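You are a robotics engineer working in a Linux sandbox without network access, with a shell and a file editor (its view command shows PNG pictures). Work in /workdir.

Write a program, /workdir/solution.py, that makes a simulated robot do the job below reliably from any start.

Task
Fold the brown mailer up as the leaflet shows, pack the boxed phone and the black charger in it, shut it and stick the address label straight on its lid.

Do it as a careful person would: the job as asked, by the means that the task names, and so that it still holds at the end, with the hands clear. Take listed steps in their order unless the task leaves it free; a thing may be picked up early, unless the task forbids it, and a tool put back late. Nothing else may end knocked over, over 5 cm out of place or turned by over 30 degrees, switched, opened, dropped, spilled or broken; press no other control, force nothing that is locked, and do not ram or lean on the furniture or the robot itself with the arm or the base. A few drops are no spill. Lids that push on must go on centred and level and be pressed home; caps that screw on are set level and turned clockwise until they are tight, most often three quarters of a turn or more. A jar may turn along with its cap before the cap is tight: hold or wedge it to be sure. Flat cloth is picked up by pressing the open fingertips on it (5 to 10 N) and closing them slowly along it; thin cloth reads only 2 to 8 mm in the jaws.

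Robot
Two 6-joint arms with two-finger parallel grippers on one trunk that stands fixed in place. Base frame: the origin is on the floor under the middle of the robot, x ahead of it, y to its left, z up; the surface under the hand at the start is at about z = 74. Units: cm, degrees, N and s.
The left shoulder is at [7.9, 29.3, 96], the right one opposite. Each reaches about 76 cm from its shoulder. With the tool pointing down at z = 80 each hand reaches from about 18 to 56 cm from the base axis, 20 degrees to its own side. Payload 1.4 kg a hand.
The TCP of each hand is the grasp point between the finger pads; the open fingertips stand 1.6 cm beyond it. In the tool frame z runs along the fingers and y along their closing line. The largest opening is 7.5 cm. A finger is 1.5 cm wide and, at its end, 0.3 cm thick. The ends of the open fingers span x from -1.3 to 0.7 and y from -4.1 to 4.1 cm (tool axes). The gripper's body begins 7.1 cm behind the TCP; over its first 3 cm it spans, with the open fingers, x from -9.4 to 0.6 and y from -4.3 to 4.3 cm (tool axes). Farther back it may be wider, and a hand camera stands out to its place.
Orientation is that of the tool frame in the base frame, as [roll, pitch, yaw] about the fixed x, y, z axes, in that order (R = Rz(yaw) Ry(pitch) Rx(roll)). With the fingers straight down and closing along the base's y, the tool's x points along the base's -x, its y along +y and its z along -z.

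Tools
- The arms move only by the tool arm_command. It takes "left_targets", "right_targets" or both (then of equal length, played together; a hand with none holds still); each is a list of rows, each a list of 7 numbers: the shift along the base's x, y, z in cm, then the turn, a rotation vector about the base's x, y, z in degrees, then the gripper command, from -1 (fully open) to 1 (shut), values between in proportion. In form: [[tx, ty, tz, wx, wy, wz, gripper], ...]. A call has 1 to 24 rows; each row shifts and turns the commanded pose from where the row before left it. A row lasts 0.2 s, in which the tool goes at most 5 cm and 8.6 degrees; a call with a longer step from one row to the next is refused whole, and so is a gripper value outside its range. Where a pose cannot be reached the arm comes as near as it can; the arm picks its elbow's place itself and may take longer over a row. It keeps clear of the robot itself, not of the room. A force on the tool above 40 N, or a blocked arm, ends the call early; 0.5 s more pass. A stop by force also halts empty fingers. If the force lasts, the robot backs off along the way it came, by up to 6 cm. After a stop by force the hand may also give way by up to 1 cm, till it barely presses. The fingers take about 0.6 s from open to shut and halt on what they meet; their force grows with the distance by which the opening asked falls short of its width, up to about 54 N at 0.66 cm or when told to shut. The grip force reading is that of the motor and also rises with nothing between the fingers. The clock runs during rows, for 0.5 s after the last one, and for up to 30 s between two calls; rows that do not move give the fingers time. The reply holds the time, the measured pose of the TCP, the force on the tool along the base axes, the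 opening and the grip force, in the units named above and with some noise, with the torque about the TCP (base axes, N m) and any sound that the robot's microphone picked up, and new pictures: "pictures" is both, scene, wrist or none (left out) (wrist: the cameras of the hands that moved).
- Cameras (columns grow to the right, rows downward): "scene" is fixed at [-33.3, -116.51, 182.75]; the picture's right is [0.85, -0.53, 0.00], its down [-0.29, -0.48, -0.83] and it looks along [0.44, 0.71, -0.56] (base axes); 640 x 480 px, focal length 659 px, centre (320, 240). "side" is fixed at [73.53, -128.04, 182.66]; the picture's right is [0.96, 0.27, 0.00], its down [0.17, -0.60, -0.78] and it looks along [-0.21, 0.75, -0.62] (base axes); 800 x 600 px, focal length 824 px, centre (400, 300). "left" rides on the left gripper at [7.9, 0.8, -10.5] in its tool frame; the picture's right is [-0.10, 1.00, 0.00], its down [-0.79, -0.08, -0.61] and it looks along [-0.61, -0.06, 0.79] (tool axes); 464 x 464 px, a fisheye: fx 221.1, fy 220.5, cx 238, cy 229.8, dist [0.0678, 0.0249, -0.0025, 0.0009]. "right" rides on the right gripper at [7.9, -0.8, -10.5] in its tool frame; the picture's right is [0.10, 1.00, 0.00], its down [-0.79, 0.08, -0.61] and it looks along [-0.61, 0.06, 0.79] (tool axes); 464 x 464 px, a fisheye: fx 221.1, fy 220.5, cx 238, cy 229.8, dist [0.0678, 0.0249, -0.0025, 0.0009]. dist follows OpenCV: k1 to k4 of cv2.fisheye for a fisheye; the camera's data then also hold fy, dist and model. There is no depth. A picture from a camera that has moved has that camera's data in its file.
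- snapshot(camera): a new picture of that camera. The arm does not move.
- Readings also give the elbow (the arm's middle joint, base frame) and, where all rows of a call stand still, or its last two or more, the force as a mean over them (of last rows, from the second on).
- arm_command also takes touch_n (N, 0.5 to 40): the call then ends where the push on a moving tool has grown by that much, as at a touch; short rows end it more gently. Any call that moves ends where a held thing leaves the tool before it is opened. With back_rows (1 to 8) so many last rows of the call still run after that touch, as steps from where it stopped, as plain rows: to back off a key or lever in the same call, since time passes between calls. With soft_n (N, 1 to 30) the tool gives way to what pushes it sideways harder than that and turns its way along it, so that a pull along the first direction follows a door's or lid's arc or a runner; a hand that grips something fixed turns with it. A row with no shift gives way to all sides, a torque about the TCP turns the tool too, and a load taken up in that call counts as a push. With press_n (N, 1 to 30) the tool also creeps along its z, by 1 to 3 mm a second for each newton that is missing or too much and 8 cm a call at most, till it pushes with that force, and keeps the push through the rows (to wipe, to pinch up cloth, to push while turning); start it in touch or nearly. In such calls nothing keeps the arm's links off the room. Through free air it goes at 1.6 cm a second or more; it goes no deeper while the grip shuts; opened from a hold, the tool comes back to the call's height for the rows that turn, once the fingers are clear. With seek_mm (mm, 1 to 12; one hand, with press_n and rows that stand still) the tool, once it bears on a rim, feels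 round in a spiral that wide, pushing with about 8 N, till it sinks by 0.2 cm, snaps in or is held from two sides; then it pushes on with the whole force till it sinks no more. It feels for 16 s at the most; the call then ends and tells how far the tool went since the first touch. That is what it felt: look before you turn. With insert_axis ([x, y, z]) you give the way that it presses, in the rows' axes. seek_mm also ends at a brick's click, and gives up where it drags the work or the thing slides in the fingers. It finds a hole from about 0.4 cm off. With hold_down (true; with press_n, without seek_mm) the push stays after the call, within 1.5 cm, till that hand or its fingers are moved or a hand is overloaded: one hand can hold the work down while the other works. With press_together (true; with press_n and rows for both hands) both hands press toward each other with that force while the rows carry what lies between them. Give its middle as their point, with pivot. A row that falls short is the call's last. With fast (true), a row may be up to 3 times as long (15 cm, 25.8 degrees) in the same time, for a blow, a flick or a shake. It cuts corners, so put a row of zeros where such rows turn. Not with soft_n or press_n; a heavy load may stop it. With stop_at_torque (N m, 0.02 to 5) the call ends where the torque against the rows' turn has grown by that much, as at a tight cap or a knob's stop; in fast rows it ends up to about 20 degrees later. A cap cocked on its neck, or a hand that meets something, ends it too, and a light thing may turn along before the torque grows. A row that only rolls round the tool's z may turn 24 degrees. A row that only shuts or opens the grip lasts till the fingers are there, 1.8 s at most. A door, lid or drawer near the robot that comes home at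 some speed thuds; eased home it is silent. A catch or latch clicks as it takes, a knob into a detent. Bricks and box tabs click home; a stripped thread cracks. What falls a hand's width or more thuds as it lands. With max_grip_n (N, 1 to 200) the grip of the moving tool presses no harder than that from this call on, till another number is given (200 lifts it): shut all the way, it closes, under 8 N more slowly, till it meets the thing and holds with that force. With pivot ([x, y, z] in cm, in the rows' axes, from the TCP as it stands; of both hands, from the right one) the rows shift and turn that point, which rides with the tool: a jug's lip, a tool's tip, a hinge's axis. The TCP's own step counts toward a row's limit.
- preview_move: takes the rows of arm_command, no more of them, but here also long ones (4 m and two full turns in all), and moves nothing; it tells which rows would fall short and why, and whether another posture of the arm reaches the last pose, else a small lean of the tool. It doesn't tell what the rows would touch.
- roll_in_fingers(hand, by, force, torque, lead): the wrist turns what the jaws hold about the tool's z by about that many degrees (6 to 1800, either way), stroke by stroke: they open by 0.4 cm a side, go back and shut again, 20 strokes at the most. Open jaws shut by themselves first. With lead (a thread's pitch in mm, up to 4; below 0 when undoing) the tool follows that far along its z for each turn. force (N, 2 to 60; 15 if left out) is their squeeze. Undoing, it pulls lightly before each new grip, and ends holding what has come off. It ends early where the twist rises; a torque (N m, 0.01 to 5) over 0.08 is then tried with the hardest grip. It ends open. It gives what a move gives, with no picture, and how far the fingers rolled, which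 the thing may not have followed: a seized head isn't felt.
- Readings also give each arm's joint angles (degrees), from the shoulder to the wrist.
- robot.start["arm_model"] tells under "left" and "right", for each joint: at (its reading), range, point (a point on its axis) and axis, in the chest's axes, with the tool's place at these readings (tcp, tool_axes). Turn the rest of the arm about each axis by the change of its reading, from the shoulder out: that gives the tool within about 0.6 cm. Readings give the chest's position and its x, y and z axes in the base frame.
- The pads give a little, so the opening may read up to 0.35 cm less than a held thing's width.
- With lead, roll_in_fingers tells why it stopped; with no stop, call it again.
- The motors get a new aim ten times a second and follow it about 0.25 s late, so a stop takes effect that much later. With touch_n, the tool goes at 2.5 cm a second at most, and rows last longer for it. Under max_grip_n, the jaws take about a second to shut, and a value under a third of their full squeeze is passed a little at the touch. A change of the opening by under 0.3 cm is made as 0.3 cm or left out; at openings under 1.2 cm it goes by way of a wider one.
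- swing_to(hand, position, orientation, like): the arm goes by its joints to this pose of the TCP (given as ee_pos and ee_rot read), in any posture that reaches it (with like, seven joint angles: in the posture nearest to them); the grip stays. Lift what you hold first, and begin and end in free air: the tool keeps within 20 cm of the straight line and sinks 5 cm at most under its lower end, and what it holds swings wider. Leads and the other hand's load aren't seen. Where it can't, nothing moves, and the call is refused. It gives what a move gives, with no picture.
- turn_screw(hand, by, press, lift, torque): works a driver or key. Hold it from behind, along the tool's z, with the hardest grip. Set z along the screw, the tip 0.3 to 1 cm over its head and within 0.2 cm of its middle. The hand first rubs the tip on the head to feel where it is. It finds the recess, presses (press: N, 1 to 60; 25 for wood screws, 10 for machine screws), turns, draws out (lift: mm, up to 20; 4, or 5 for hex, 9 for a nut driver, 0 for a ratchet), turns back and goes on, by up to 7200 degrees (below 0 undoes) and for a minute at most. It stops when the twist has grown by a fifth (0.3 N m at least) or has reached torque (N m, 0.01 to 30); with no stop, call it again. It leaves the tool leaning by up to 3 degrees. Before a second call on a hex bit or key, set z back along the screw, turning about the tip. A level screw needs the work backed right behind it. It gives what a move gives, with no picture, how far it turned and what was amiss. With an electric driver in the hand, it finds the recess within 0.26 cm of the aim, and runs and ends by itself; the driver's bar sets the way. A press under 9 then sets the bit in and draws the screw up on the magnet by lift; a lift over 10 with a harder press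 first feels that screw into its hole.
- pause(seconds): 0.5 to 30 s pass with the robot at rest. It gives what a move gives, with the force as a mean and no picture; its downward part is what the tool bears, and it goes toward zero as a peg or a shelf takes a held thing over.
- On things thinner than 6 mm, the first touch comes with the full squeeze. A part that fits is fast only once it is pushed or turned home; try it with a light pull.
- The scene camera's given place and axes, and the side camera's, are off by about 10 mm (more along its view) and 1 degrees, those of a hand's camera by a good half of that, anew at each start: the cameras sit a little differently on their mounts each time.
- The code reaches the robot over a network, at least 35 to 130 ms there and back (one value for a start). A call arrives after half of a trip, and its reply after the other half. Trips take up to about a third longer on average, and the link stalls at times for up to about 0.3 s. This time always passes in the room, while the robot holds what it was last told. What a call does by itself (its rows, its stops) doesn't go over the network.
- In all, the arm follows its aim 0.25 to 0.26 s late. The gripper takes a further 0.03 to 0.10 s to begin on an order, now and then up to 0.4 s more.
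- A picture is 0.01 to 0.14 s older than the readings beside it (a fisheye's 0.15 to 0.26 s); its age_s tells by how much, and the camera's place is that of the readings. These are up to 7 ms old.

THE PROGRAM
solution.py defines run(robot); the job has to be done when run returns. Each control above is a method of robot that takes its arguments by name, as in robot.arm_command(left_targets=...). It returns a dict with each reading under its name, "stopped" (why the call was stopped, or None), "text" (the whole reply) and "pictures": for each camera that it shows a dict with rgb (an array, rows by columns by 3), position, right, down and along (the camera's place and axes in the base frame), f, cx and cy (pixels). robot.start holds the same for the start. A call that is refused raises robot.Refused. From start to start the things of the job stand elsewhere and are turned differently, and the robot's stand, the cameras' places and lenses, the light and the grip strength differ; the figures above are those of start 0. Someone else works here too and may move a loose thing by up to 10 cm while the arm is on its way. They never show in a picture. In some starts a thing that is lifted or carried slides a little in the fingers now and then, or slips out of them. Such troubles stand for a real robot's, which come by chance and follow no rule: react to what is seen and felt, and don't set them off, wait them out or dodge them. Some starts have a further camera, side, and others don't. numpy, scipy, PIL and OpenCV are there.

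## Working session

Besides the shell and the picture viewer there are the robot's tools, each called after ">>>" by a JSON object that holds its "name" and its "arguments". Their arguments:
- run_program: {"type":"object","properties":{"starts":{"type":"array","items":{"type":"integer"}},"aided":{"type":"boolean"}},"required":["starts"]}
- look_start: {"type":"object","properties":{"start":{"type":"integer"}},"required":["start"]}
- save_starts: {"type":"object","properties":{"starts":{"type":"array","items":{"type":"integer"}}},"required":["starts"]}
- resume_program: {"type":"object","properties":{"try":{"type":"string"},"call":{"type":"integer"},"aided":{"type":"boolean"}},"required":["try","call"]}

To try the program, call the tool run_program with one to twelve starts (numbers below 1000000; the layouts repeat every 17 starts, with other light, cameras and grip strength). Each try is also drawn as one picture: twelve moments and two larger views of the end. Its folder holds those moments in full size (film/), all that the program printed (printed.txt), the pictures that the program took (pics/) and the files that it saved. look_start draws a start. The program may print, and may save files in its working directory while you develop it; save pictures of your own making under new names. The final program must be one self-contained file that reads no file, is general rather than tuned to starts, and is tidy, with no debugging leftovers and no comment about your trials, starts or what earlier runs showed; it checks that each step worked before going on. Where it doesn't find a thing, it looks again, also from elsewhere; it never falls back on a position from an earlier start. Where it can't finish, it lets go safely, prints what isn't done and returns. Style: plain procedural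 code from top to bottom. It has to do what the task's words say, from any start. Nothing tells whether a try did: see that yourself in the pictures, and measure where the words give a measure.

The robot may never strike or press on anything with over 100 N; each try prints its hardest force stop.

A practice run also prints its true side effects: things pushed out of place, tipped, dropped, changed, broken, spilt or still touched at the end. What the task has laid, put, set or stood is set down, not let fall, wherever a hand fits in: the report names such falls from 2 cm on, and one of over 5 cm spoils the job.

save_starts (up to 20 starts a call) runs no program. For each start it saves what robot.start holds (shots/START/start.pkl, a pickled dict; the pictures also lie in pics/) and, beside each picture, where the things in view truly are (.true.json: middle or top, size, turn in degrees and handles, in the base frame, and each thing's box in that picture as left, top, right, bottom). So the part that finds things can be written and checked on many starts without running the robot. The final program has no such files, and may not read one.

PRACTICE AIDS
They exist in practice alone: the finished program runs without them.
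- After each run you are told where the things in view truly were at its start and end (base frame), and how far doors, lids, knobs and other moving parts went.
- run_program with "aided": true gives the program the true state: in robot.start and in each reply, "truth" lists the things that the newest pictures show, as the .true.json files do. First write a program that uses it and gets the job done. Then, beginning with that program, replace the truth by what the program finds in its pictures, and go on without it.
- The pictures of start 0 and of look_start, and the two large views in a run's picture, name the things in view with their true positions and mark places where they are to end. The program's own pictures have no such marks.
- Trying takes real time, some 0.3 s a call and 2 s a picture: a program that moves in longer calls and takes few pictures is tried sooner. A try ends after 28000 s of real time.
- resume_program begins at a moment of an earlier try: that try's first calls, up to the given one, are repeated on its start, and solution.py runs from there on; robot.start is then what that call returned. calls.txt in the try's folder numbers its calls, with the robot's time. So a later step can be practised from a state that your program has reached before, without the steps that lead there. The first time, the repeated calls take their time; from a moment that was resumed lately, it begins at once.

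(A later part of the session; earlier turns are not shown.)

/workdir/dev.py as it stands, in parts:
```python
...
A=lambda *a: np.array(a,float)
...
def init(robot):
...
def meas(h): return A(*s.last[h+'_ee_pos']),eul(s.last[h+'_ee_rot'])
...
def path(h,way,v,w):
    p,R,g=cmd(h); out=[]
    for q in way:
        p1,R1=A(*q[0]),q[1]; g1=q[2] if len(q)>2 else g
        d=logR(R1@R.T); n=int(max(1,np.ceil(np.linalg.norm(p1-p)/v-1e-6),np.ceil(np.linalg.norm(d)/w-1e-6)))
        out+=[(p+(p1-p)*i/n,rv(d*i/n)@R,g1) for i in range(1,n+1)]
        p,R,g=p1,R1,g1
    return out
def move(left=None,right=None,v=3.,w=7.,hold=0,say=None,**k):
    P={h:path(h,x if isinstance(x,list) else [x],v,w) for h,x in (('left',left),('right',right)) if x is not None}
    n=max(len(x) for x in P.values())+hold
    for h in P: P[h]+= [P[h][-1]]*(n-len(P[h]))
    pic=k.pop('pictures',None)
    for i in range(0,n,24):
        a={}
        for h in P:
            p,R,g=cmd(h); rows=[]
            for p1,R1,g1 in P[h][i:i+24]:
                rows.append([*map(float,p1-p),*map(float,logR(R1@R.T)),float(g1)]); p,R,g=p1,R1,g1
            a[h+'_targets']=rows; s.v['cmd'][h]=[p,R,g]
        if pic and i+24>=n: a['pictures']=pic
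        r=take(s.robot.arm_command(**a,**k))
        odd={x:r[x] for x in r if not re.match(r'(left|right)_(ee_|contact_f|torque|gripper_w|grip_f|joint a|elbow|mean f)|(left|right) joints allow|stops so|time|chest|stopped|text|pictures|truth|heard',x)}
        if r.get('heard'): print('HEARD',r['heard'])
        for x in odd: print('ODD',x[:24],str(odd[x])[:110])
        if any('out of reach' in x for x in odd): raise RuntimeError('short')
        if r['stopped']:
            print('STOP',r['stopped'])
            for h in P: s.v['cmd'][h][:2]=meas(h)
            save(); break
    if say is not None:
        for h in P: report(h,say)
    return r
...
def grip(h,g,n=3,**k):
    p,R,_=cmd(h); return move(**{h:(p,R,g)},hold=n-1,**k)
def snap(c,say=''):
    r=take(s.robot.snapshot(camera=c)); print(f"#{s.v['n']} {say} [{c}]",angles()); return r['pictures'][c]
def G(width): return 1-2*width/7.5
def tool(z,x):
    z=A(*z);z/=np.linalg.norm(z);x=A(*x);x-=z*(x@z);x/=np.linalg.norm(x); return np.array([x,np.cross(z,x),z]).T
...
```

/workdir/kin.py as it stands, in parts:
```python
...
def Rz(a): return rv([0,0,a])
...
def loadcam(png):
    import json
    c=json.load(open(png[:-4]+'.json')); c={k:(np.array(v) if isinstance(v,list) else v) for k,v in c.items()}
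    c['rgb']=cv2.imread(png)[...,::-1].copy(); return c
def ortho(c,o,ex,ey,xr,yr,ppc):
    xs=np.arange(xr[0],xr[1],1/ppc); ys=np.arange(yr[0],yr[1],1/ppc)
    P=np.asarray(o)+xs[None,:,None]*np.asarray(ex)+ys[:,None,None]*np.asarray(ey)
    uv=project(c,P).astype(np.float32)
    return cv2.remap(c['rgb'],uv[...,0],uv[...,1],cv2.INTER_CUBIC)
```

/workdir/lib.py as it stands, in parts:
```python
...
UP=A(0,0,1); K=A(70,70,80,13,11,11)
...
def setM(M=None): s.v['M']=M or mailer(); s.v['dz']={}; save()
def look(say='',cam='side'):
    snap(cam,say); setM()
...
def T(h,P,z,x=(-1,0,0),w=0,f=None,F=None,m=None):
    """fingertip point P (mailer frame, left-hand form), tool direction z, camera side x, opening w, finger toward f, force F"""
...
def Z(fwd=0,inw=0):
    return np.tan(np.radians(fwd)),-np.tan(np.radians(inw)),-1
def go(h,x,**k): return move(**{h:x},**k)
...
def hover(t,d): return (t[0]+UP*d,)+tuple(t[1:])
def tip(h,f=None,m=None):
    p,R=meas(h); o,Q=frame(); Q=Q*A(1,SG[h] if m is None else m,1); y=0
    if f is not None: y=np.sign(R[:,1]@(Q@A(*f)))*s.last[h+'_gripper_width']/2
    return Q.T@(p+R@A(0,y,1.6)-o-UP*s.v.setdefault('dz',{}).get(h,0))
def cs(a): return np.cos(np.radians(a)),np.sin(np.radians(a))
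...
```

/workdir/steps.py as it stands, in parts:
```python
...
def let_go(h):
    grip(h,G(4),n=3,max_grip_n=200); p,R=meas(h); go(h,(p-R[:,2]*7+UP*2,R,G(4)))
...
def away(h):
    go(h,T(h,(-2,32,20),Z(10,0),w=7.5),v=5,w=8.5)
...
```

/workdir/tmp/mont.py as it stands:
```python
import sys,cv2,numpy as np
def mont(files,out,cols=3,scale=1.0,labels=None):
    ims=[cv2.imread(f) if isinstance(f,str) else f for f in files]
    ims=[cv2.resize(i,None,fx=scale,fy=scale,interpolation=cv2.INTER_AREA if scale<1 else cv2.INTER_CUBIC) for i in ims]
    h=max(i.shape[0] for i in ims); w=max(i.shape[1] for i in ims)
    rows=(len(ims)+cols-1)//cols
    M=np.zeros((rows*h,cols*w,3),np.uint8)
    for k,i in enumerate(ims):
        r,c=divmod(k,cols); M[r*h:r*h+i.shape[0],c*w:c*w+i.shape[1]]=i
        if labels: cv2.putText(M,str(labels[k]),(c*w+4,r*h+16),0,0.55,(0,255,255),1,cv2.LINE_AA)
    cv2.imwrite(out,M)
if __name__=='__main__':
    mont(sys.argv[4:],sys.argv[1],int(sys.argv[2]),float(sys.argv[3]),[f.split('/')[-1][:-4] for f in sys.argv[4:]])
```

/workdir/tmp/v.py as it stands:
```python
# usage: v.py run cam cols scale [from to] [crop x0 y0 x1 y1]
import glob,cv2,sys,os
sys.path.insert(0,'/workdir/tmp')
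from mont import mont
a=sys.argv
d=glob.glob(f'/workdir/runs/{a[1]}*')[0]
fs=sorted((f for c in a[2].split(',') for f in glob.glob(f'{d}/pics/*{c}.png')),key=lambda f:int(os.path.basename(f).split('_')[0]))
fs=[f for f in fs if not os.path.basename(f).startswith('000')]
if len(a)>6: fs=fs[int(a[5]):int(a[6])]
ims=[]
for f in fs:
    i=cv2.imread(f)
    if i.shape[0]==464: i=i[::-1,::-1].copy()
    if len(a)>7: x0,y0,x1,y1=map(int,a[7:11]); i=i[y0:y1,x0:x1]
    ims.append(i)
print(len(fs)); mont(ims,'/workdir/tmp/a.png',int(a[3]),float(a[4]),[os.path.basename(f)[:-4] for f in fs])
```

>>> {"name": "resume_program", "arguments": {"try": "051_start0", "call": 225, "aided": true}}

```text
start 0: the program ran to its end; ended at 337 s after 28 calls; force stops 0; side effects: black charger was let fall 2 cm into its place; picture: runs/054_start0/film.png
truly, at the start (base frame, cm): brown mailer middle [36.8, 4.6, 74.1], turned -67.0 degrees; boxed phone middle [41.8, -31.6, 74.8], turned -22.0 degrees; brown mailer inside top [37.1, 4.8, 74.3], turned -67.0 degrees; black charger middle [25.6, -16.5, 75.0], turned -101.0 degrees; address label middle [35.1, 44.9, 81.5], turned -98.0 degrees; brown mailer left outer wall middle [31.7, 16.7, 74.1], turned to -0.0 degrees (shut 90.0, open 0.0); brown mailer right front ear middle [33.5, -9.6, 74.1], turned to -0.0 degrees (shut 90.0, open 0.0); brown mailer left back ear middle [40.0, 18.9, 74.1], turned to 0.0 degrees (shut 90.0, open 0.0); brown mailer left wall top middle [30.3, 20.0, 74.1], turned to 0.0 degrees (shut 90.0, open 0.0); brown mailer left inner wall middle [29.0, 23.3, 74.1], turned to 0.0 degrees (shut 90.0, open 0.0); brown mailer left front ear middle [24.3, 12.3, 74.1], turned to -0.0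 degrees (shut 90.0, open 0.0); brown mailer back wall middle [44.8, 8.0, 74.1], turned to -0.0 degrees (shut 90.0, open 0.0); brown mailer right outer wall middle [41.8, -7.4, 74.1], turned to -0.0 degrees (shut 90.0, open 0.0); brown mailer right wall top middle [43.2, -10.8, 74.1], turned to 0.0 degrees (shut 90.0, open 0.0); brown mailer left lid wing middle [48.3, 21.5, 74.1], turned to 0.0 degrees (shut 90.0, open 0.0); brown mailer right inner wall middle [44.6, -14.0, 74.1], turned to 0.0 degrees (shut 90.0, open 0.0)
truly, at the end (base frame, cm): brown mailer middle [37.8, 5.2, 74.1], turned -92.0 degrees; boxed phone middle [37.7, 5.3, 75.1], turned 87.0 degrees; brown mailer inside top [38.2, 5.2, 74.3], turned -92.0 degrees; black charger middle [39.6, 7.0, 77.0], turned -91.0 degrees; address label middle [35.1, 44.9, 81.5], turned -98.0 degrees; label feeder middle [38.7, 44.4, 77.7], turned -98.0 degrees; brown mailer right lid wing middle [43.3, -6.0, 85.9], turned to 0.0 degrees (shut 90.0, open 0.0); brown mailer left lid wing middle [43.9, 16.2, 85.9], turned to 0.1 degrees (shut 90.0, open 0.0); brown mailer left wall top middle [38.1, 14.7, 80.7], turned to 82.1 degrees (shut 90.0, open 0.0); brown mailer right wall top middle [37.6, -4.3, 80.7], turned to 81.0 degrees (shut 90.0, open 0.0); brown mailer left front ear middle [35.1, 14.8, 77.3], turned to 89.5 degrees (shut 90.0, open 0.0); brown mailer left outer wall middle [38.1, 15.1, 77.4], turned to 89.6 degrees (shut 90.0, open 0.0); brown mailer left inner wall middle [38.1, 14.4, 77.5], turned to 97.2 degrees (shut 90.0, open 0.0); brown mailer right outer wall middle [37.6, -4.6, 77.4], turned to 89.6 degrees (shut 90.0, open 0.0); brown mailer right inner wall middle [37.6, -3.9, 77.6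], turned to 98.3 degrees (shut 90.0, open 0.0); brown mailer left back ear middle [41.2, 14.7, 77.3], turned to 89.5 degrees (shut 90.0, open 0.0)
truly, parts that move: brown mailer left outer wall turns from 90 (shut) to 0 (open) degrees: -0 at the start, -0 to 89.6 on the way, 89.6 at the end; brown mailer right front ear turns from 90 (shut) to 0 (open) degrees: -0 at the start, -0 to 89.5 on the way, 89.5 at the end; brown mailer left back ear turns from 90 (shut) to 0 (open) degrees: 0 at the start, 0 to 89.5 on the way, 89.5 at the end; brown mailer left wall top turns from 90 (shut) to 0 (open) degrees: 0 at the start, 0 to 82.3 on the way, 82.1 at the end; brown mailer left inner wall turns from 90 (shut) to 0 (open) degrees: 0 at the start, 0 to 97.2 on the way, 97.2 at the end; brown mailer left front ear turns from 90 (shut) to 0 (open) degrees: -0 at the start, -0 to 89.5 on the way, 89.5 at the end; brown mailer back wall turns from 90 (shut) to 0 (open) degrees: -0 at the start, -0 to 89.1 on the way, 88.7 at the end; brown mailer right outer wall turns from 90 (shut) to 0 (open) degrees: -0 at the start, -0 to 89.6 on the way, 89.6 at the end
resumed 293.8 293.8
#225  [side] M=(37.0, 4.9, 74.1, -85.0, 0) lfe=90 liw=97 llw=0 low=90 lwt=82 rfe=90 riw=98 rlw=0 row=90 rwt=81
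#228 grip r lag [0.44 0.2  0.62] [ 0. -1.  0.] F [-1.  0.  2.] w 5.75 
#232  [right] M=(37.0, 4.9, 74.1, -85.0, 0) bw=89 fw=89 l=0 lfe=90 liw=97 low=90 lwt=82 riw=98 row=90 rwt=81 tf=0
ODD the right forearm leant  
#233 in r lag [0.6  0.97 1.26] [ 2. -2. -0.] F [-1. -0.  3.] w 5.75 
#234  [right] M=(37.2, 4.9, 74.1, -86.0, 0) bw=88 fw=89 l=-10 lfe=90 liw=97 low=90 lwt=82 rbe=90 riw=98 row=90 rwt=81
[ 0.73 -0.97  1.76]
#237 packed [side] M=(37.8, 5.3, 74.1, -91.0, 0) l=-1 lfe=90 llw=0 lwt=82 rbe=90 riw=98 rlw=0 row=90 rwt=81 tf=-1
{'name': 'boxed phone', 'centre': [37.6, 5.3, 75.1], 'size': [13.2, 5.8, 1.7], 'yaw': 87.0, 'tilt': 0, 'foot_top_z': [74.3, 76.0]}
#240 grip r lag [0.28 0.05 0.16] [ 0. -0. -0.] F [1. 0. 2.] w 3.72 
#243  [right] M=(37.8, 5.3, 74.1, -91.0, 0) bw=89 fw=89 l=-1 liw=97 low=90 lwt=82 rbe=90 riw=98 row=90 rwt=81 tf=-1
ODD the right forearm leant  
#244 in r lag [1.58 1.82 2.84] [ 5. -4. -0.] F [-0. -0.  3.] w 3.72 
#245  [right] M=(37.8, 5.3, 74.2, -91.0, 0) bw=89 fw=89 l=-4 lfe=90 liw=97 low=90 lwt=82 rbe=90 riw=98 row=90 rwt=81
[ 1.66 -1.98  5.06]
ODD the right forearm leant  
#248 packed [side] M=(37.8, 5.2, 74.1, -92.0, 0) fw=89 l=-1 llw=0 lwt=82 rbe=90 riw=98 rlw=0 row=90 rwt=81 tf=-1
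{'name': 'black charger', 'centre': [39.6, 7.0, 77.0], 'size': [6.6, 3.8, 2.1], 'yaw': -91.0, 'tilt': 0, 'foot_top_z': [76.0, 78.1]}
#250  [side] M=(37.8, 5.2, 74.1, -92.0, 0) lfe=90 liw=97 llw=0 low=90 lwt=82 rbe=90 riw=98 rlw=0 row=90 rwt=81
```

```bash
cd /workdir && python tmp/v.py 054 right 4 0.9; grep -n "leant" -r runs/054_start0/*.txt | head; sed -i 's/str(odd\[x\])\[:110\]/str(odd[x])[:110], x[24:200]/' dev.py
```

```text
4
runs/054_start0/printed.txt:5:ODD the right forearm leant  
runs/054_start0/printed.txt:13:ODD the right forearm leant  
runs/054_start0/printed.txt:17:ODD the right forearm leant  
```

View /workdir/tmp/a.png

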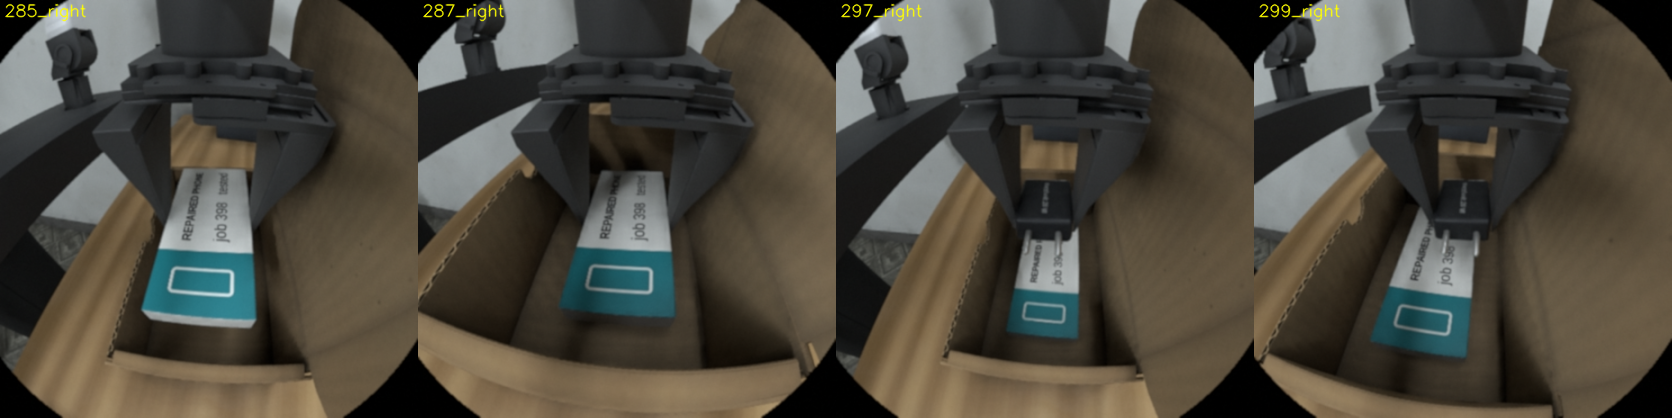

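```bash
cd /workdir
tail -3 runs/054_start0/calls.txt; python - <<'E'
from kin import *
import json,glob
ims=[]
for n,cam in ((9,'left'),(9,'right'),(6,'left')):
    f=glob.glob(f'shots/{n}/pics/*{cam}.png')[0]; c=loadcam(f)
    t=[x for p in glob.glob(f'shots/{n}/pics/*.true.json') for v in json.load(open(p)).values() if isinstance(v,list) for x in v if x['name']=='brown mailer'][0]
    Q=Rz(t['yaw']+90); o=np.array([*t['centre'][:2],74.3])
    im=ortho(c,o,-Q[:,1],-Q[:,0],(-26,26),(-31,14),12); ims.append(im)
cv2.imwrite('tmp/a.png',np.hstack(ims)[...,::-1])
E
```

```text
251 333.9 s snapshot
252 336.7 s arm_command
253 336.7 s snapshot
```

View /workdir/tmp/a.png

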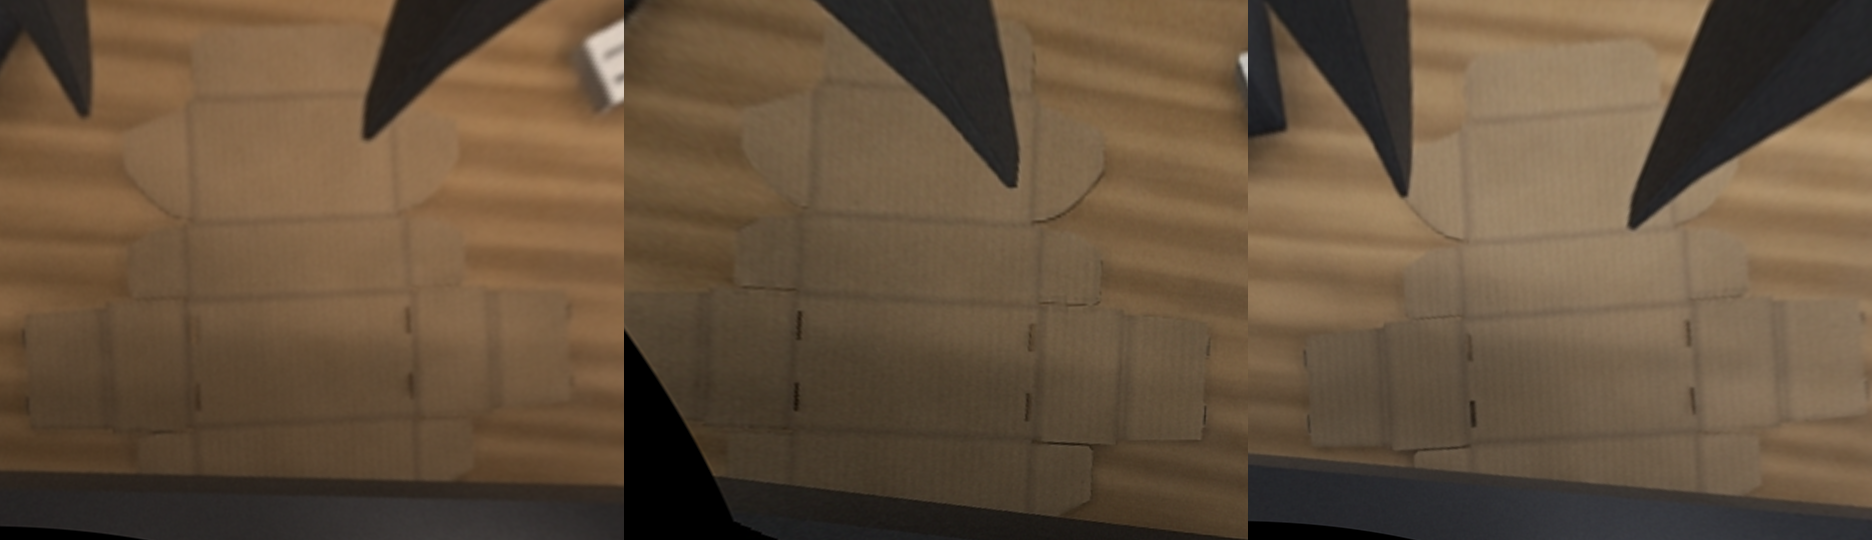

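```bash
cd /workdir && cat >> steps.py <<'E'
HU,HZ=5.42,6.65
def flap_pose(h,fold,phi,w=0,P=0,lam=25,v=4.5,sd=2.6):
    """pinch on the flap with the lid folded by fold and the flap by phi"""
    Q1=Ry(-fold); Q2=Ry(-fold-phi); c,n=cs(lam)
    return T(h,A(HU,v,HZ)+Q1@A(0,0,10.5)+Q2@A(0,0,sd),Q2@A(0,-n,-c),x=O,w=w,F=Q1@A(0,0,-P))
def flap_hold(g):
    t=flap_pose(g,-1.5,0,5); back=(t[0]-t[1][:,2]*6+UP*2,)+t[1:]
    go(g,[hover(back,2),back,t],v=4,w=8,hold=1); grip(g,1,n=5,max_grip_n=200); go(g,flap_pose(g,-1.5,0,0,4),v=1,hold=1,say='flap')
def wing(h,z0=12.5,lam=58):
    def W(a,w,F=0,r=3.7,c=.7):
        co,n=cs(a); return T(h,(HU+.2-r*n+c*co,8.63+r*co+c*n,z0),Z(0,lam),x=O,w=w,f=FR,F=A(-co,-n,0)*F)
    t=W(0,2,c=2.5); far=W(0,2,r=10,c=2.5)
    go(h,[hover(far,6),far,t],v=4,w=8,hold=1); snap('side','ready')
    go(h,[W(a,w,F) for a,w,F in ((0,2,0),(20,3,1.5),(40,5,2),(60,6.5,2.5),(80,7,2.5),(100,7,3))],v=1,hold=1); snap('side','100'); print(tip(h,FR),tip(OT[h]))
    go(h,[W(a,w,F) for a,w,F in ((120,6,3),(135,4.5,2),(150,3,1),(165,2,0))],v=.8,hold=1); snap('side','165'); print(tip(h,FR),tip(OT[h]))
    go(h,T(h,(HU,5,z0),Z(0,lam),x=O,w=0),v=.5,hold=4,say='pinch'); snap('side','pinched')
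    go(h,[W(a,w) for a,w in ((165,2),(140,4.5),(120,6.5),(90,7.5),(70,7.5))]+[W(60,7.5,r=9)],v=1.5); snap('side','free')
def flap_fold(h,back=40,phi=115):
    go(h,[flap_pose(h,-back*k,phi*k,0,4) for k in np.linspace(0,1,13)[1:]],w=8,hold=1,say='folded'); snap('side','folded')
    go(h,[flap_pose(h,-back+(back-5)*k,phi+(55-phi)*k,0,4-3*k) for k in np.linspace(0,1,7)[1:]],w=8,hold=1); snap('side','back')
    grip(h,G(4),n=3); p,R=meas(h); go(h,(p-R[:,2]*6,R,G(4))); look('rest')
E
cat > solution.py <<'E'
import sys; sys.path.insert(0,'/workdir')
from steps import *
def run(robot):
    init(robot); setM()
    flap_hold('left'); wing('right'); flap_hold('right'); let_go('left'); wing('left'); away('left'); flap_fold('right')
E
python dry.py 054 253
```

```text
dry okflap_hold 251 {'left reach': (13, 1.0, array([ 20.,  34.,  49.,  88.,  66., -70.]))}
flap_hold 251 {'right reach': (5, 2.9, array([ 33.,  48.,  25.,  88.,  69., -52.])), 'hands': (7, 0.2, array([4, 4]))}
flap_hold 251 {'hands': (0, 0.2, array([4, 4]))}
flap_hold 251 {'hands': (2, 0.1, array([4, 4]))}
let_go 220 {'hands': (2, 0.1, array([4, 4]))}
let_go 220 {'left reach': (2, 2.9, array([ 20.,  36.,  46.,  88.,  67., -70.]))}
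```

```bash
cd /workdir && python - <<'E'
import re
s=open('steps.py').read()
s=s.replace("lam=25,v=4.5,sd=2.6","lam=30,v=4.8,sd=2.8")
s=s.replace("""t=flap_pose(g,-1.5,0,5); back=(t[0]-t[1][:,2]*6+UP*2,)+t[1:]
    go(g,[hover(back,2),back,t],v=4,w=8,hold=1); grip(g,1,n=5,max_grip_n=200); go(g,flap_pose(g,-1.5,0,0,4),v=1,hold=1,say='flap')""",
"""go(g,[flap_pose(g,-1.5,5,5,v=v) for v in (22,4.8)],v=4,w=8,hold=1); grip(g,1,n=5,max_grip_n=200); go(g,flap_pose(g,-1.5,5,0,4),v=1,hold=1,say='flap')
def flap_leave(g):
    grip(g,G(4),n=3); go(g,flap_pose(g,-1.5,5,4,v=22),v=4)""")
s=s.replace("grip(h,G(4),n=3); p,R=meas(h); go(h,(p-R[:,2]*6,R,G(4))); look('rest')","grip(h,G(4),n=3); p,R=meas(h); go(h,(p-R[:,2]*5,R,G(4))); look('rest')")
open('steps.py','w').write(s)
E
sed -i "s/let_go('left')/flap_leave('left')/" solution.py; python dry.py 054 253
```

```text
dry ok
```

>>> {"name": "resume_program", "arguments": {"try": "054_start0", "call": 253, "aided": true}}

```text
start 0: the program ran to its end; ended at 390 s after 36 calls; force stops 0; side effects: black charger was let fall 2 cm into its place; picture: runs/055_start0/film.png
truly, at the start (base frame, cm): brown mailer middle [36.8, 4.6, 74.1], turned -67.0 degrees; boxed phone middle [41.8, -31.6, 74.8], turned -22.0 degrees; brown mailer inside top [37.1, 4.8, 74.3], turned -67.0 degrees; black charger middle [25.6, -16.5, 75.0], turned -101.0 degrees; address label middle [35.1, 44.9, 81.5], turned -98.0 degrees; brown mailer left outer wall middle [31.7, 16.7, 74.1], turned to -0.0 degrees (shut 90.0, open 0.0); brown mailer right front ear middle [33.5, -9.6, 74.1], turned to -0.0 degrees (shut 90.0, open 0.0); brown mailer left back ear middle [40.0, 18.9, 74.1], turned to 0.0 degrees (shut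 90.0, open 0.0); brown mailer left wall top middle [30.3, 20.0, 74.1], turned to 0.0 degrees (shut 90.0, open 0.0); brown mailer left inner wall middle [29.0, 23.3, 74.1], turned to 0.0 degrees (shut 90.0, open 0.0); brown mailer left front ear middle [24.3, 12.3, 74.1], turned to -0.0 degrees (shut 90.0, open 0.0); brown mailer back wall middle [44.8, 8.0, 74.1], turned to -0.0 degrees (shut 90.0, open 0.0); brown mailer right outer wall middle [41.8, -7.4, 74.1], turned to -0.0 degrees (shut 90.0, open 0.0); brown mailer right wall top middle [43.2, -10.8, 74.1], turned to 0.0 degrees (shut 90.0, open 0.0); brown mailer left lid wing middle [48.3, 21.5, 74.1], turned to 0.0 degrees (shut 90.0, open 0.0); brown mailer right inner wall middle [44.6, -14.0, 74.1], turned to 0.0 degrees (shut 90.0, open 0.0)
truly, at the end (base frame, cm): brown mailer middle [38.0, 5.9, 74.1], turned -92.0 degrees; boxed phone middle [37.9, 5.9, 75.1], turned 87.0 degrees; brown mailer inside top [38.4, 5.8, 74.3], turned -92.0 degrees; black charger middle [41.4, 7.5, 77.0], turned -92.0 degrees; address label middle [35.1, 44.9, 81.5], turned -98.0 degrees; brown mailer tuck flap middle [41.5, 5.7, 93.0], turned to 51.4 degrees (shut 90.0, open 0.0); brown mailer right lid wing middle [40.9, -2.8, 86.0], turned to 93.4 degrees (shut 90.0, open 0.0); brown mailer lid middle [43.6, 5.7, 85.9], turned to -0.8 degrees (shut 90.0, open 0.0); brown mailer right wall top middle [37.6, -3.7, 80.7], turned to 81.1 degrees (shut 90.0, open 0.0); brown mailer right inner wall middle [37.6, -3.3, 77.6], turned to 98.2 degrees (shut 90.0, open 0.0); brown mailer right outer wall middle [37.6, -4.0, 77.4], turned to 89.6 degrees (shut 90.0, open 0.0); label feeder middle [38.7, 44.4, 77.7], turned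 -98.0 degrees; brown mailer left lid wing middle [41.5, 14.3, 86.0], turned to 92.4 degrees (shut 90.0, open 0.0); brown mailer back wall middle [43.4, 5.7, 77.4], turned to 89.4 degrees (shut 90.0, open 0.0); brown mailer front wall middle [32.6, 6.1, 77.4], turned to 89.5 degrees (shut 90.0, open 0.0); brown mailer left wall top middle [38.3, 15.4, 80.7], turned to 81.9 degrees (shut 90.0, open 0.0)
truly, parts that move: brown mailer left outer wall turns from 90 (shut) to 0 (open) degrees: -0 at the start, -0 to 89.6 on the way, 89.6 at the end; brown mailer right front ear turns from 90 (shut) to 0 (open) degrees: -0 at the start, -0 to 89.5 on the way, 89.5 at the end; brown mailer left back ear turns from 90 (shut) to 0 (open) degrees: 0 at the start, 0 to 0 on the way, 0 at the end; brown mailer left wall top turns from 90 (shut) to 0 (open) degrees: 0 at the start, 0 to 82.3 on the way, 81.9 at the end; brown mailer left inner wall turns from 90 (shut) to 0 (open) degrees: 0 at the start, 0 to 97.4 on the way, 97.4 at the end; brown mailer left front ear turns from 90 (shut) to 0 (open) degrees: -0 at the start, -0 to 89.5 on the way, 89.5 at the end; brown mailer back wall turns from 90 (shut) to 0 (open) degrees: -0 at the start, -0 to 90.9 on the way, 89.4 at the end; brown mailer right outer wall turns from 90 (shut) to 0 (open) degrees: -0 at the start, -0 to 89.6 on the way, 89.6 at the end
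resumed 336.7 336.7
#253 flap l lag [ 0.41 -0.43  1.59] [-2. -2. -0.] F [-1.  1.  4.] w 0.21 
#255 ready [side] M=(37.9, 5.3, 74.1, -93.0, 0) bw=90 l=1 liw=97 llw=0 lwt=82 rfe=90 riw=98 rlw=0 row=90 rwt=81 tf=4
#257 100 [side] M=(37.8, 5.4, 74.1, -93.0, 0) bw=90 fw=89 l=1 llw=0 lwt=82 rfe=90 riw=98 rlw=86 row=90 rwt=81 tf=3
[ 2.26  8.65 12.61] [ 5.12  4.9  20.02]
#259 165 [side] M=(38.0, 5.4, 74.1, -93.0, 0) bw=90 fw=89 l=1 llw=0 lwt=82 rfe=90 riw=98 rlw=140 row=90 rwt=81 tf=3
[ 3.75  6.35 12.12] [ 5.23  4.94 20.03]
#260 pinch r lag [-0.06 -1.06 -0.38] [-1.  1. -1.] F [-5. -4. -0.] w 0.44 
#261 pinched [side] M=(37.9, 5.6, 74.1, -93.0, 0) bw=90 fw=89 l=0 llw=0 lwt=82 rfe=90 riw=98 rlw=172 row=90 rwt=81 tf=5
#263 free [side] M=(37.9, 5.6, 74.1, -93.0, 0) bw=90 l=0 liw=97 llw=0 lwt=82 rfe=90 riw=98 rlw=93 row=90 rwt=81 tf=5
#266 flap r lag [0.61 0.37 2.19] [ 3. -3.  1.] F [-3. -2.  3.] w 0.21 
#270 ready [side] M=(38.2, 5.5, 74.1, -92.0, 0) bw=90 l=1 lfe=90 liw=97 llw=0 low=90 lwt=82 riw=98 rlw=93 rwt=81 tf=2
#272 100 [side] M=(37.9, 5.5, 74.1, -90.0, 0) bw=91 fw=90 l=2 lfe=90 liw=97 llw=102 low=90 lwt=82 rlw=93 rwt=81 tf=-1
[ 2.38  8.82 11.98] [ 5.11  5.06 20.26]
#274 165 [side] M=(38.1, 5.5, 74.1, -92.0, 0) bw=90 fw=90 l=1 lfe=90 liw=97 llw=156 low=90 lwt=82 rlw=93 rwt=81 tf=2
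[ 3.87  5.72 12.07] [ 5.46  5.04 20.26]
#275 pinch l lag [-0.23  0.73 -0.47] [1. 1. 1.] F [-4.  4.  0.] w 0.65 
#276 pinched [side] M=(38.0, 5.5, 74.2, -91.0, 0) bw=90 fw=90 l=1 lfe=90 liw=97 llw=172 low=90 lwt=82 rlw=93 rwt=81 tf=1
#278 free [side] M=(38.1, 5.5, 74.1, -91.0, 0) bw=90 l=1 lfe=90 liw=97 llw=92 low=90 lwt=82 riw=98 rlw=93 rwt=81 tf=1
#280 folded r lag [1.39 0.15 3.8 ] [ 4. -5. -2.] F [ 1. -0.  5.] w 0.21 
#281 folded [side] M=(38.6, 5.8, 76.5, -92.0, 26) bw=89 fw=90 l=1 llw=92 lwt=82 rfe=90 riw=98 rlw=93 row=90 rwt=81 tf=101
#283 back [side] M=(38.0, 5.9, 74.5, -92.0, 4) bw=89 fw=90 l=-3 llw=92 rfe=90 riw=98 rlw=93 row=90 rwt=81 tf=58
#286 rest [side] M=(38.0, 5.9, 74.1, -92.0, 0) bw=89 fw=90 l=-1 llw=92 rfe=90 riw=98 rlw=93 row=90 rwt=81 tf=51
```

```bash
cd /workdir && python tmp/v.py 055 side 5 1.2 0 14 220 60 520 330; tail -1 runs/055_start0/calls.txt
```

```text
14
289 390.0 s snapshot
```

View /workdir/tmp/a.png

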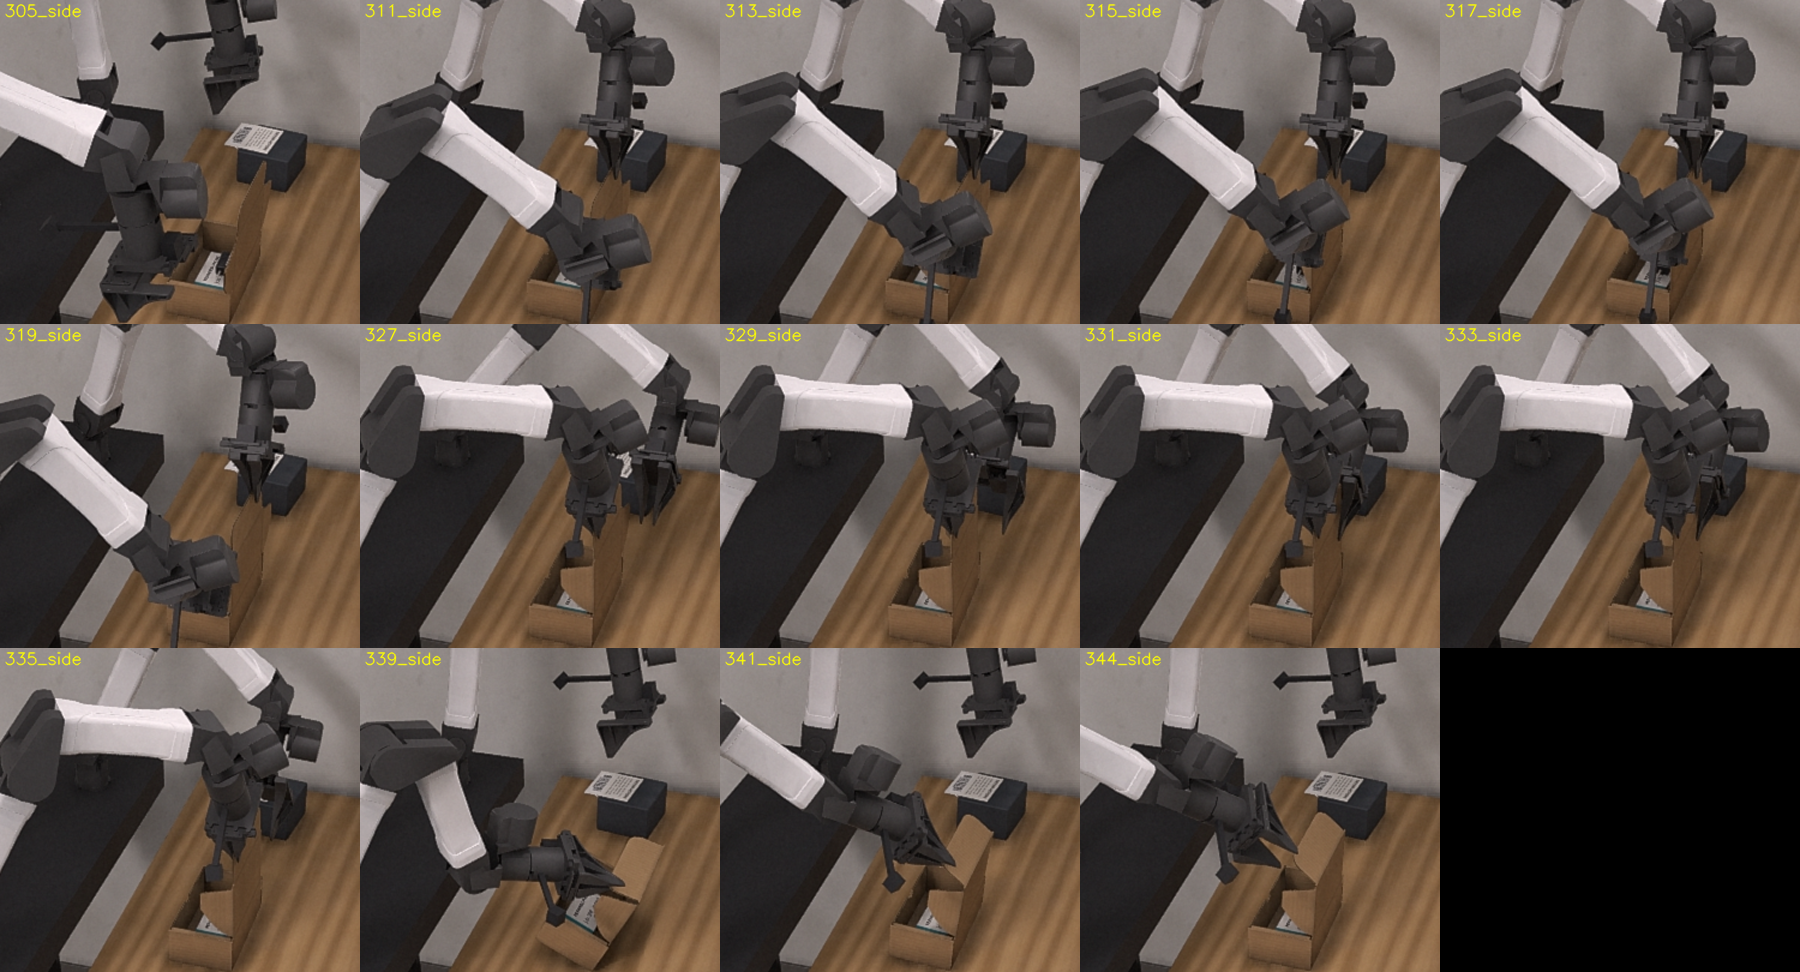

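```bash
cd /workdir
cat >> steps.py <<'E'
def D(psi,lam):
    c,n=cs(psi); cl,nl=cs(lam); return n,-c*nl,-c*cl
def backstop(g):
    B=lambda u,v,z:T(g,(u,v,z),D(-24,45),x=O)
    go(g,[B(9,22,14),B(8,14,6),B(7.5,0,5),B(6.1,0,5)],v=3,w=8,hold=1,say='stop')
def tuck(h,sd=3.3,phi0=51):
    def C(fold,phi,N,fw,off=.3):
        Q1=Ry(-fold); Q2=Ry(-fold-phi)
        return T(h,A(HU,0,HZ)+Q1@A(0,0,10.5)+Q2@A(off,0,sd),D(fw,25),x=O,F=Q2@A(-N,0,0))
    t=C(0,phi0,0,15,2); go(h,[(t[0]+A(-3,-6,4),)+t[1:],t],v=3,w=8,hold=1); snap('side','ready')
    for way in (((0,phi0,0,15),(15,phi0+8,1,18),(30,phi0+18,1.5,25)),((42,80,2.5,35),(48,95,3.5,45)),((50,105,4,50),(50,114,4.5,55)),((58,114,4.5,55),(68,112,4,55))):
        go(h,[C(*a) for a in way],v=1,hold=1); snap('side',str(way[-1])); print(tip(h),tip(OT[h]))
    p,R=meas(h); go(h,(p-R[:,2]*5,R,1),v=2); snap('side','free')
E
cat > solution.py <<'E'
import sys; sys.path.insert(0,'/workdir')
from steps import *
def run(robot):
    init(robot); setM()
    backstop('left'); tuck('right')
E
python dry.py 055 289
```

```text
dry okbackstop 270 {'left reach': (20, 4.2, array([ 18.,  84.,  16.,  88.,  43., -69.]))}
```

```bash
cd /workdir && cat > tmp/r.py <<'E'
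import sys; sys.path.insert(0,'/workdir')
from steps import *
st=pickle.load(open('/workdir/shots/0/start.pkl','rb')); a=Arm(st['arm_model']['left'])
print(a.rng.T, a.pt)
for X in (40,44,48):
  for Y in (0,5,12):
    out=[]
    for lam in (20,35,50,65,80):
        best=None
        for psi in range(20,-61,-3):
            R=tool(D(psi,lam),O); p=A(X,Y,79)-R[:,2]*1.6
            q,e=a.ik(p,R,A(10,60,60,60,50,-60))
            if e>.2: break
            best=psi
        out.append(best)
    print(X,Y,out)
E
python tmp/r.py
```

```text
[[-148.  -88.    2.  -88.    2. -118.]
 [ 173.  118.  175.   88.  178.  118.]] [[  6.    30.    91.91]
 [  7.86  29.28  96.  ]
 [ 16.57  25.9  120.69]
 [ 40.07  16.8  119.61]
 [ 43.75  15.37 112.21]
 [ 40.05  16.78 108.68]]
40 0 [-25, -28, -31, -28, None]
40 5 [-28, -31, -31, -28, None]
40 12 [-31, -31, -28, -22, None]
44 0 [-16, -22, -25, -22, None]
44 5 [-19, -25, -25, -22, None]
44 12 [-22, -25, -22, -19, -10]
48 0 [-10, -16, -19, -19, -16]
48 5 [-13, -16, -19, -16, -13]
48 12 [-16, -19, -19, -13, -7]
```

```bash
cd /workdir && python - <<'E'
s=open('steps.py').read()
s=s.replace("""B=lambda u,v,z:T(g,(u,v,z),D(-24,45),x=O)
    go(g,[B(9,22,14),B(8,14,6),B(7.5,0,5),B(6.1,0,5)],v=3,w=8,hold=1,say='stop')""","""B=lambda u,v,z,a=-14:T(g,(u,v,z),D(a,48),x=O)
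    go(g,[B(8,22,14,0),B(8,14,6,-8),B(7.5,4.5,3.5),B(6,4.5,3.5)],v=3,w=8,hold=1,say='stop')""")
s=s.replace("A(HU,0,HZ)+Q1@A(0,0,10.5)+Q2@A(off,0,sd)","A(HU,-5,HZ)+Q1@A(0,0,10.5)+Q2@A(off,0,sd)")
open('steps.py','w').write(s)
E
python dry.py 055 289
```

```text
dry ok
```

>>> {"name": "resume_program", "arguments": {"try": "055_start0", "call": 289, "aided": true}}

```text
start 0: the program crashed; ended at 399 s after 4 calls; force stops 0; side effects: parcel flap is still touched; black charger was let fall 2 cm into its place; picture: runs/056_start0/film.png
truly, at the start (base frame, cm): brown mailer middle [36.8, 4.6, 74.1], turned -67.0 degrees; boxed phone middle [41.8, -31.6, 74.8], turned -22.0 degrees; brown mailer inside top [37.1, 4.8, 74.3], turned -67.0 degrees; black charger middle [25.6, -16.5, 75.0], turned -101.0 degrees; address label middle [35.1, 44.9, 81.5], turned -98.0 degrees; brown mailer left outer wall middle [31.7, 16.7, 74.1], turned to -0.0 degrees (shut 90.0, open 0.0); brown mailer right front ear middle [33.5, -9.6, 74.1], turned to -0.0 degrees (shut 90.0, open 0.0); brown mailer left back ear middle [40.0, 18.9, 74.1], turned to 0.0 degrees (shut 90.0, open 0.0); brown mailer left wall top middle [30.3, 20.0, 74.1], turned to 0.0 degrees (shut 90.0, open 0.0); brown mailer left inner wall middle [29.0, 23.3, 74.1], turned to 0.0 degrees (shut 90.0, open 0.0); brown mailer left front ear middle [24.3, 12.3, 74.1], turned to -0.0 degrees (shut 90.0, open 0.0); brown mailer back wall middle [44.8, 8.0, 74.1], turned to -0.0 degrees (shut 90.0, open 0.0); brown mailer right outer wall middle [41.8, -7.4, 74.1], turned to -0.0 degrees (shut 90.0, open 0.0); brown mailer right wall top middle [43.2, -10.8, 74.1], turned to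 0.0 degrees (shut 90.0, open 0.0); brown mailer left lid wing middle [48.3, 21.5, 74.1], turned to 0.0 degrees (shut 90.0, open 0.0); brown mailer right inner wall middle [44.6, -14.0, 74.1], turned to 0.0 degrees (shut 90.0, open 0.0)
truly, at the end (base frame, cm): brown mailer middle [37.9, 5.8, 74.1], turned -92.0 degrees; boxed phone middle [37.7, 5.8, 75.1], turned 87.0 degrees; brown mailer inside top [38.3, 5.8, 74.3], turned -92.0 degrees; black charger middle [41.1, 7.5, 77.0], turned -92.0 degrees; address label middle [35.1, 44.9, 81.5], turned -98.0 degrees; brown mailer tuck flap middle [38.9, 5.8, 92.3], turned to 54.5 degrees (shut 90.0, open 0.0); brown mailer back wall middle [43.2, 5.7, 77.4], turned to 91.2 degrees (shut 90.0, open 0.0); brown mailer left inner wall middle [38.1, 15.0, 77.6], turned to 97.5 degrees (shut 90.0, open 0.0); brown mailer left outer wall middle [38.1, 15.7, 77.4], turned to 89.6 degrees (shut 90.0, open 0.0); brown mailer left wall top middle [38.1, 15.3, 80.7], turned to 81.8 degrees (shut 90.0, open 0.0); brown mailer left lid wing middle [40.2, 14.4, 85.5], turned to 92.4 degrees (shut 90.0, open 0.0); brown mailer lid middle [42.3, 5.7, 85.8], turned to 7.8 degrees (shut 90.0, open 0.0); brown mailer front wall middle [32.4, 6.0, 77.4], turned to 89.5 degrees (shut 90.0, open 0.0); brown mailer right lid wing middle [39.7, -2.8, 85.5], turned to 93.3 degrees (shut 90.0, open 0.0); brown mailer right inner wall middle [37.6, -3.3, 77.6], turned to 98.1 degrees (shut 90.0, open 0.0); brown mailer right wall top middle [37.6, -3.7, 80.7], turned to 81.2 degrees (shut 90.0, open 0.0)
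truly, parts that move: brown mailer left outer wall turns from 90 (shut) to 0 (open) degrees: -0 at the start, -0 to 89.6 on the way, 89.6 at the end; brown mailer right front ear turns from 90 (shut) to 0 (open) degrees: -0 at the start, -0 to -0 on the way, -0 at the end; brown mailer left back ear turns from 90 (shut) to 0 (open) degrees: 0 at the start, 0 to 89.5 on the way, 89.5 at the end; brown mailer left wall top turns from 90 (shut) to 0 (open) degrees: 0 at the start, 0 to 82.1 on the way, 81.8 at the end; brown mailer left inner wall turns from 90 (shut) to 0 (open) degrees: 0 at the start, 0 to 97.5 on the way, 97.5 at the end; brown mailer left front ear turns from 90 (shut) to 0 (open) degrees: -0 at the start, -0 to -0 on the way, -0 at the end; brown mailer back wall turns from 90 (shut) to 0 (open) degrees: -0 at the start, -0 to 91.2 on the way, 91.2 at the end; brown mailer right outer wall turns from 90 (shut) to 0 (open) degrees: -0 at the start, -0 to 89.6 on the way, 89.6 at the end
resumed 390.0 389.9
#287 stop l lag [ 0.02  0.22 -0.45] [ 1.  0. -0.] F [ 4. -0. -1.] w 0.0 
#289 ready [side] M=(37.9, 5.8, 74.1, -92.0, 0) bw=90 fw=90 l=2 lbe=90 liw=98 llw=92 low=90 lwt=82 riw=98 rlw=93 tf=51
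ODD right hand out of reach, row 6 (row 6: the arm would meet the other arm; short by 0.9 cm and 1.0 degrees)  approached as far as the arm can
Traceback (most recent call last):
  File "solution.py", line 5, in run
    backstop('left'); tuck('right')
                      ~~~~^^^^^^^^^
  File "/workdir/steps.py", line 277, in tuck
    go(h,[C(*a) for a in way],v=1,hold=1); snap('side',str(way[-1])); print(tip(h),tip(OT[h]))
    ~~^^^^^^^^^^^^^^^^^^^^^^^^^^^^^^^^^^^
  File "/workdir/lib.py", line 23, in go
    def go(h,x,**k): return move(**{h:x},**k)
                            ~~~~^^^^^^^^^^^^^
  File "/workdir/dev.py", line 67, in move
    if any('out of reach' in x for x in odd): raise RuntimeError('short')
                                              ^^^^^^^^^^^^^^^^^^^^^^^^^^^
RuntimeError: short
```

```bash
cd /workdir && python tmp/v.py 056 side 3 2 0 14 240 100 520 330; tail -1 runs/056_start0/calls.txt
```

```text
2
293 399.4 s arm_command
```

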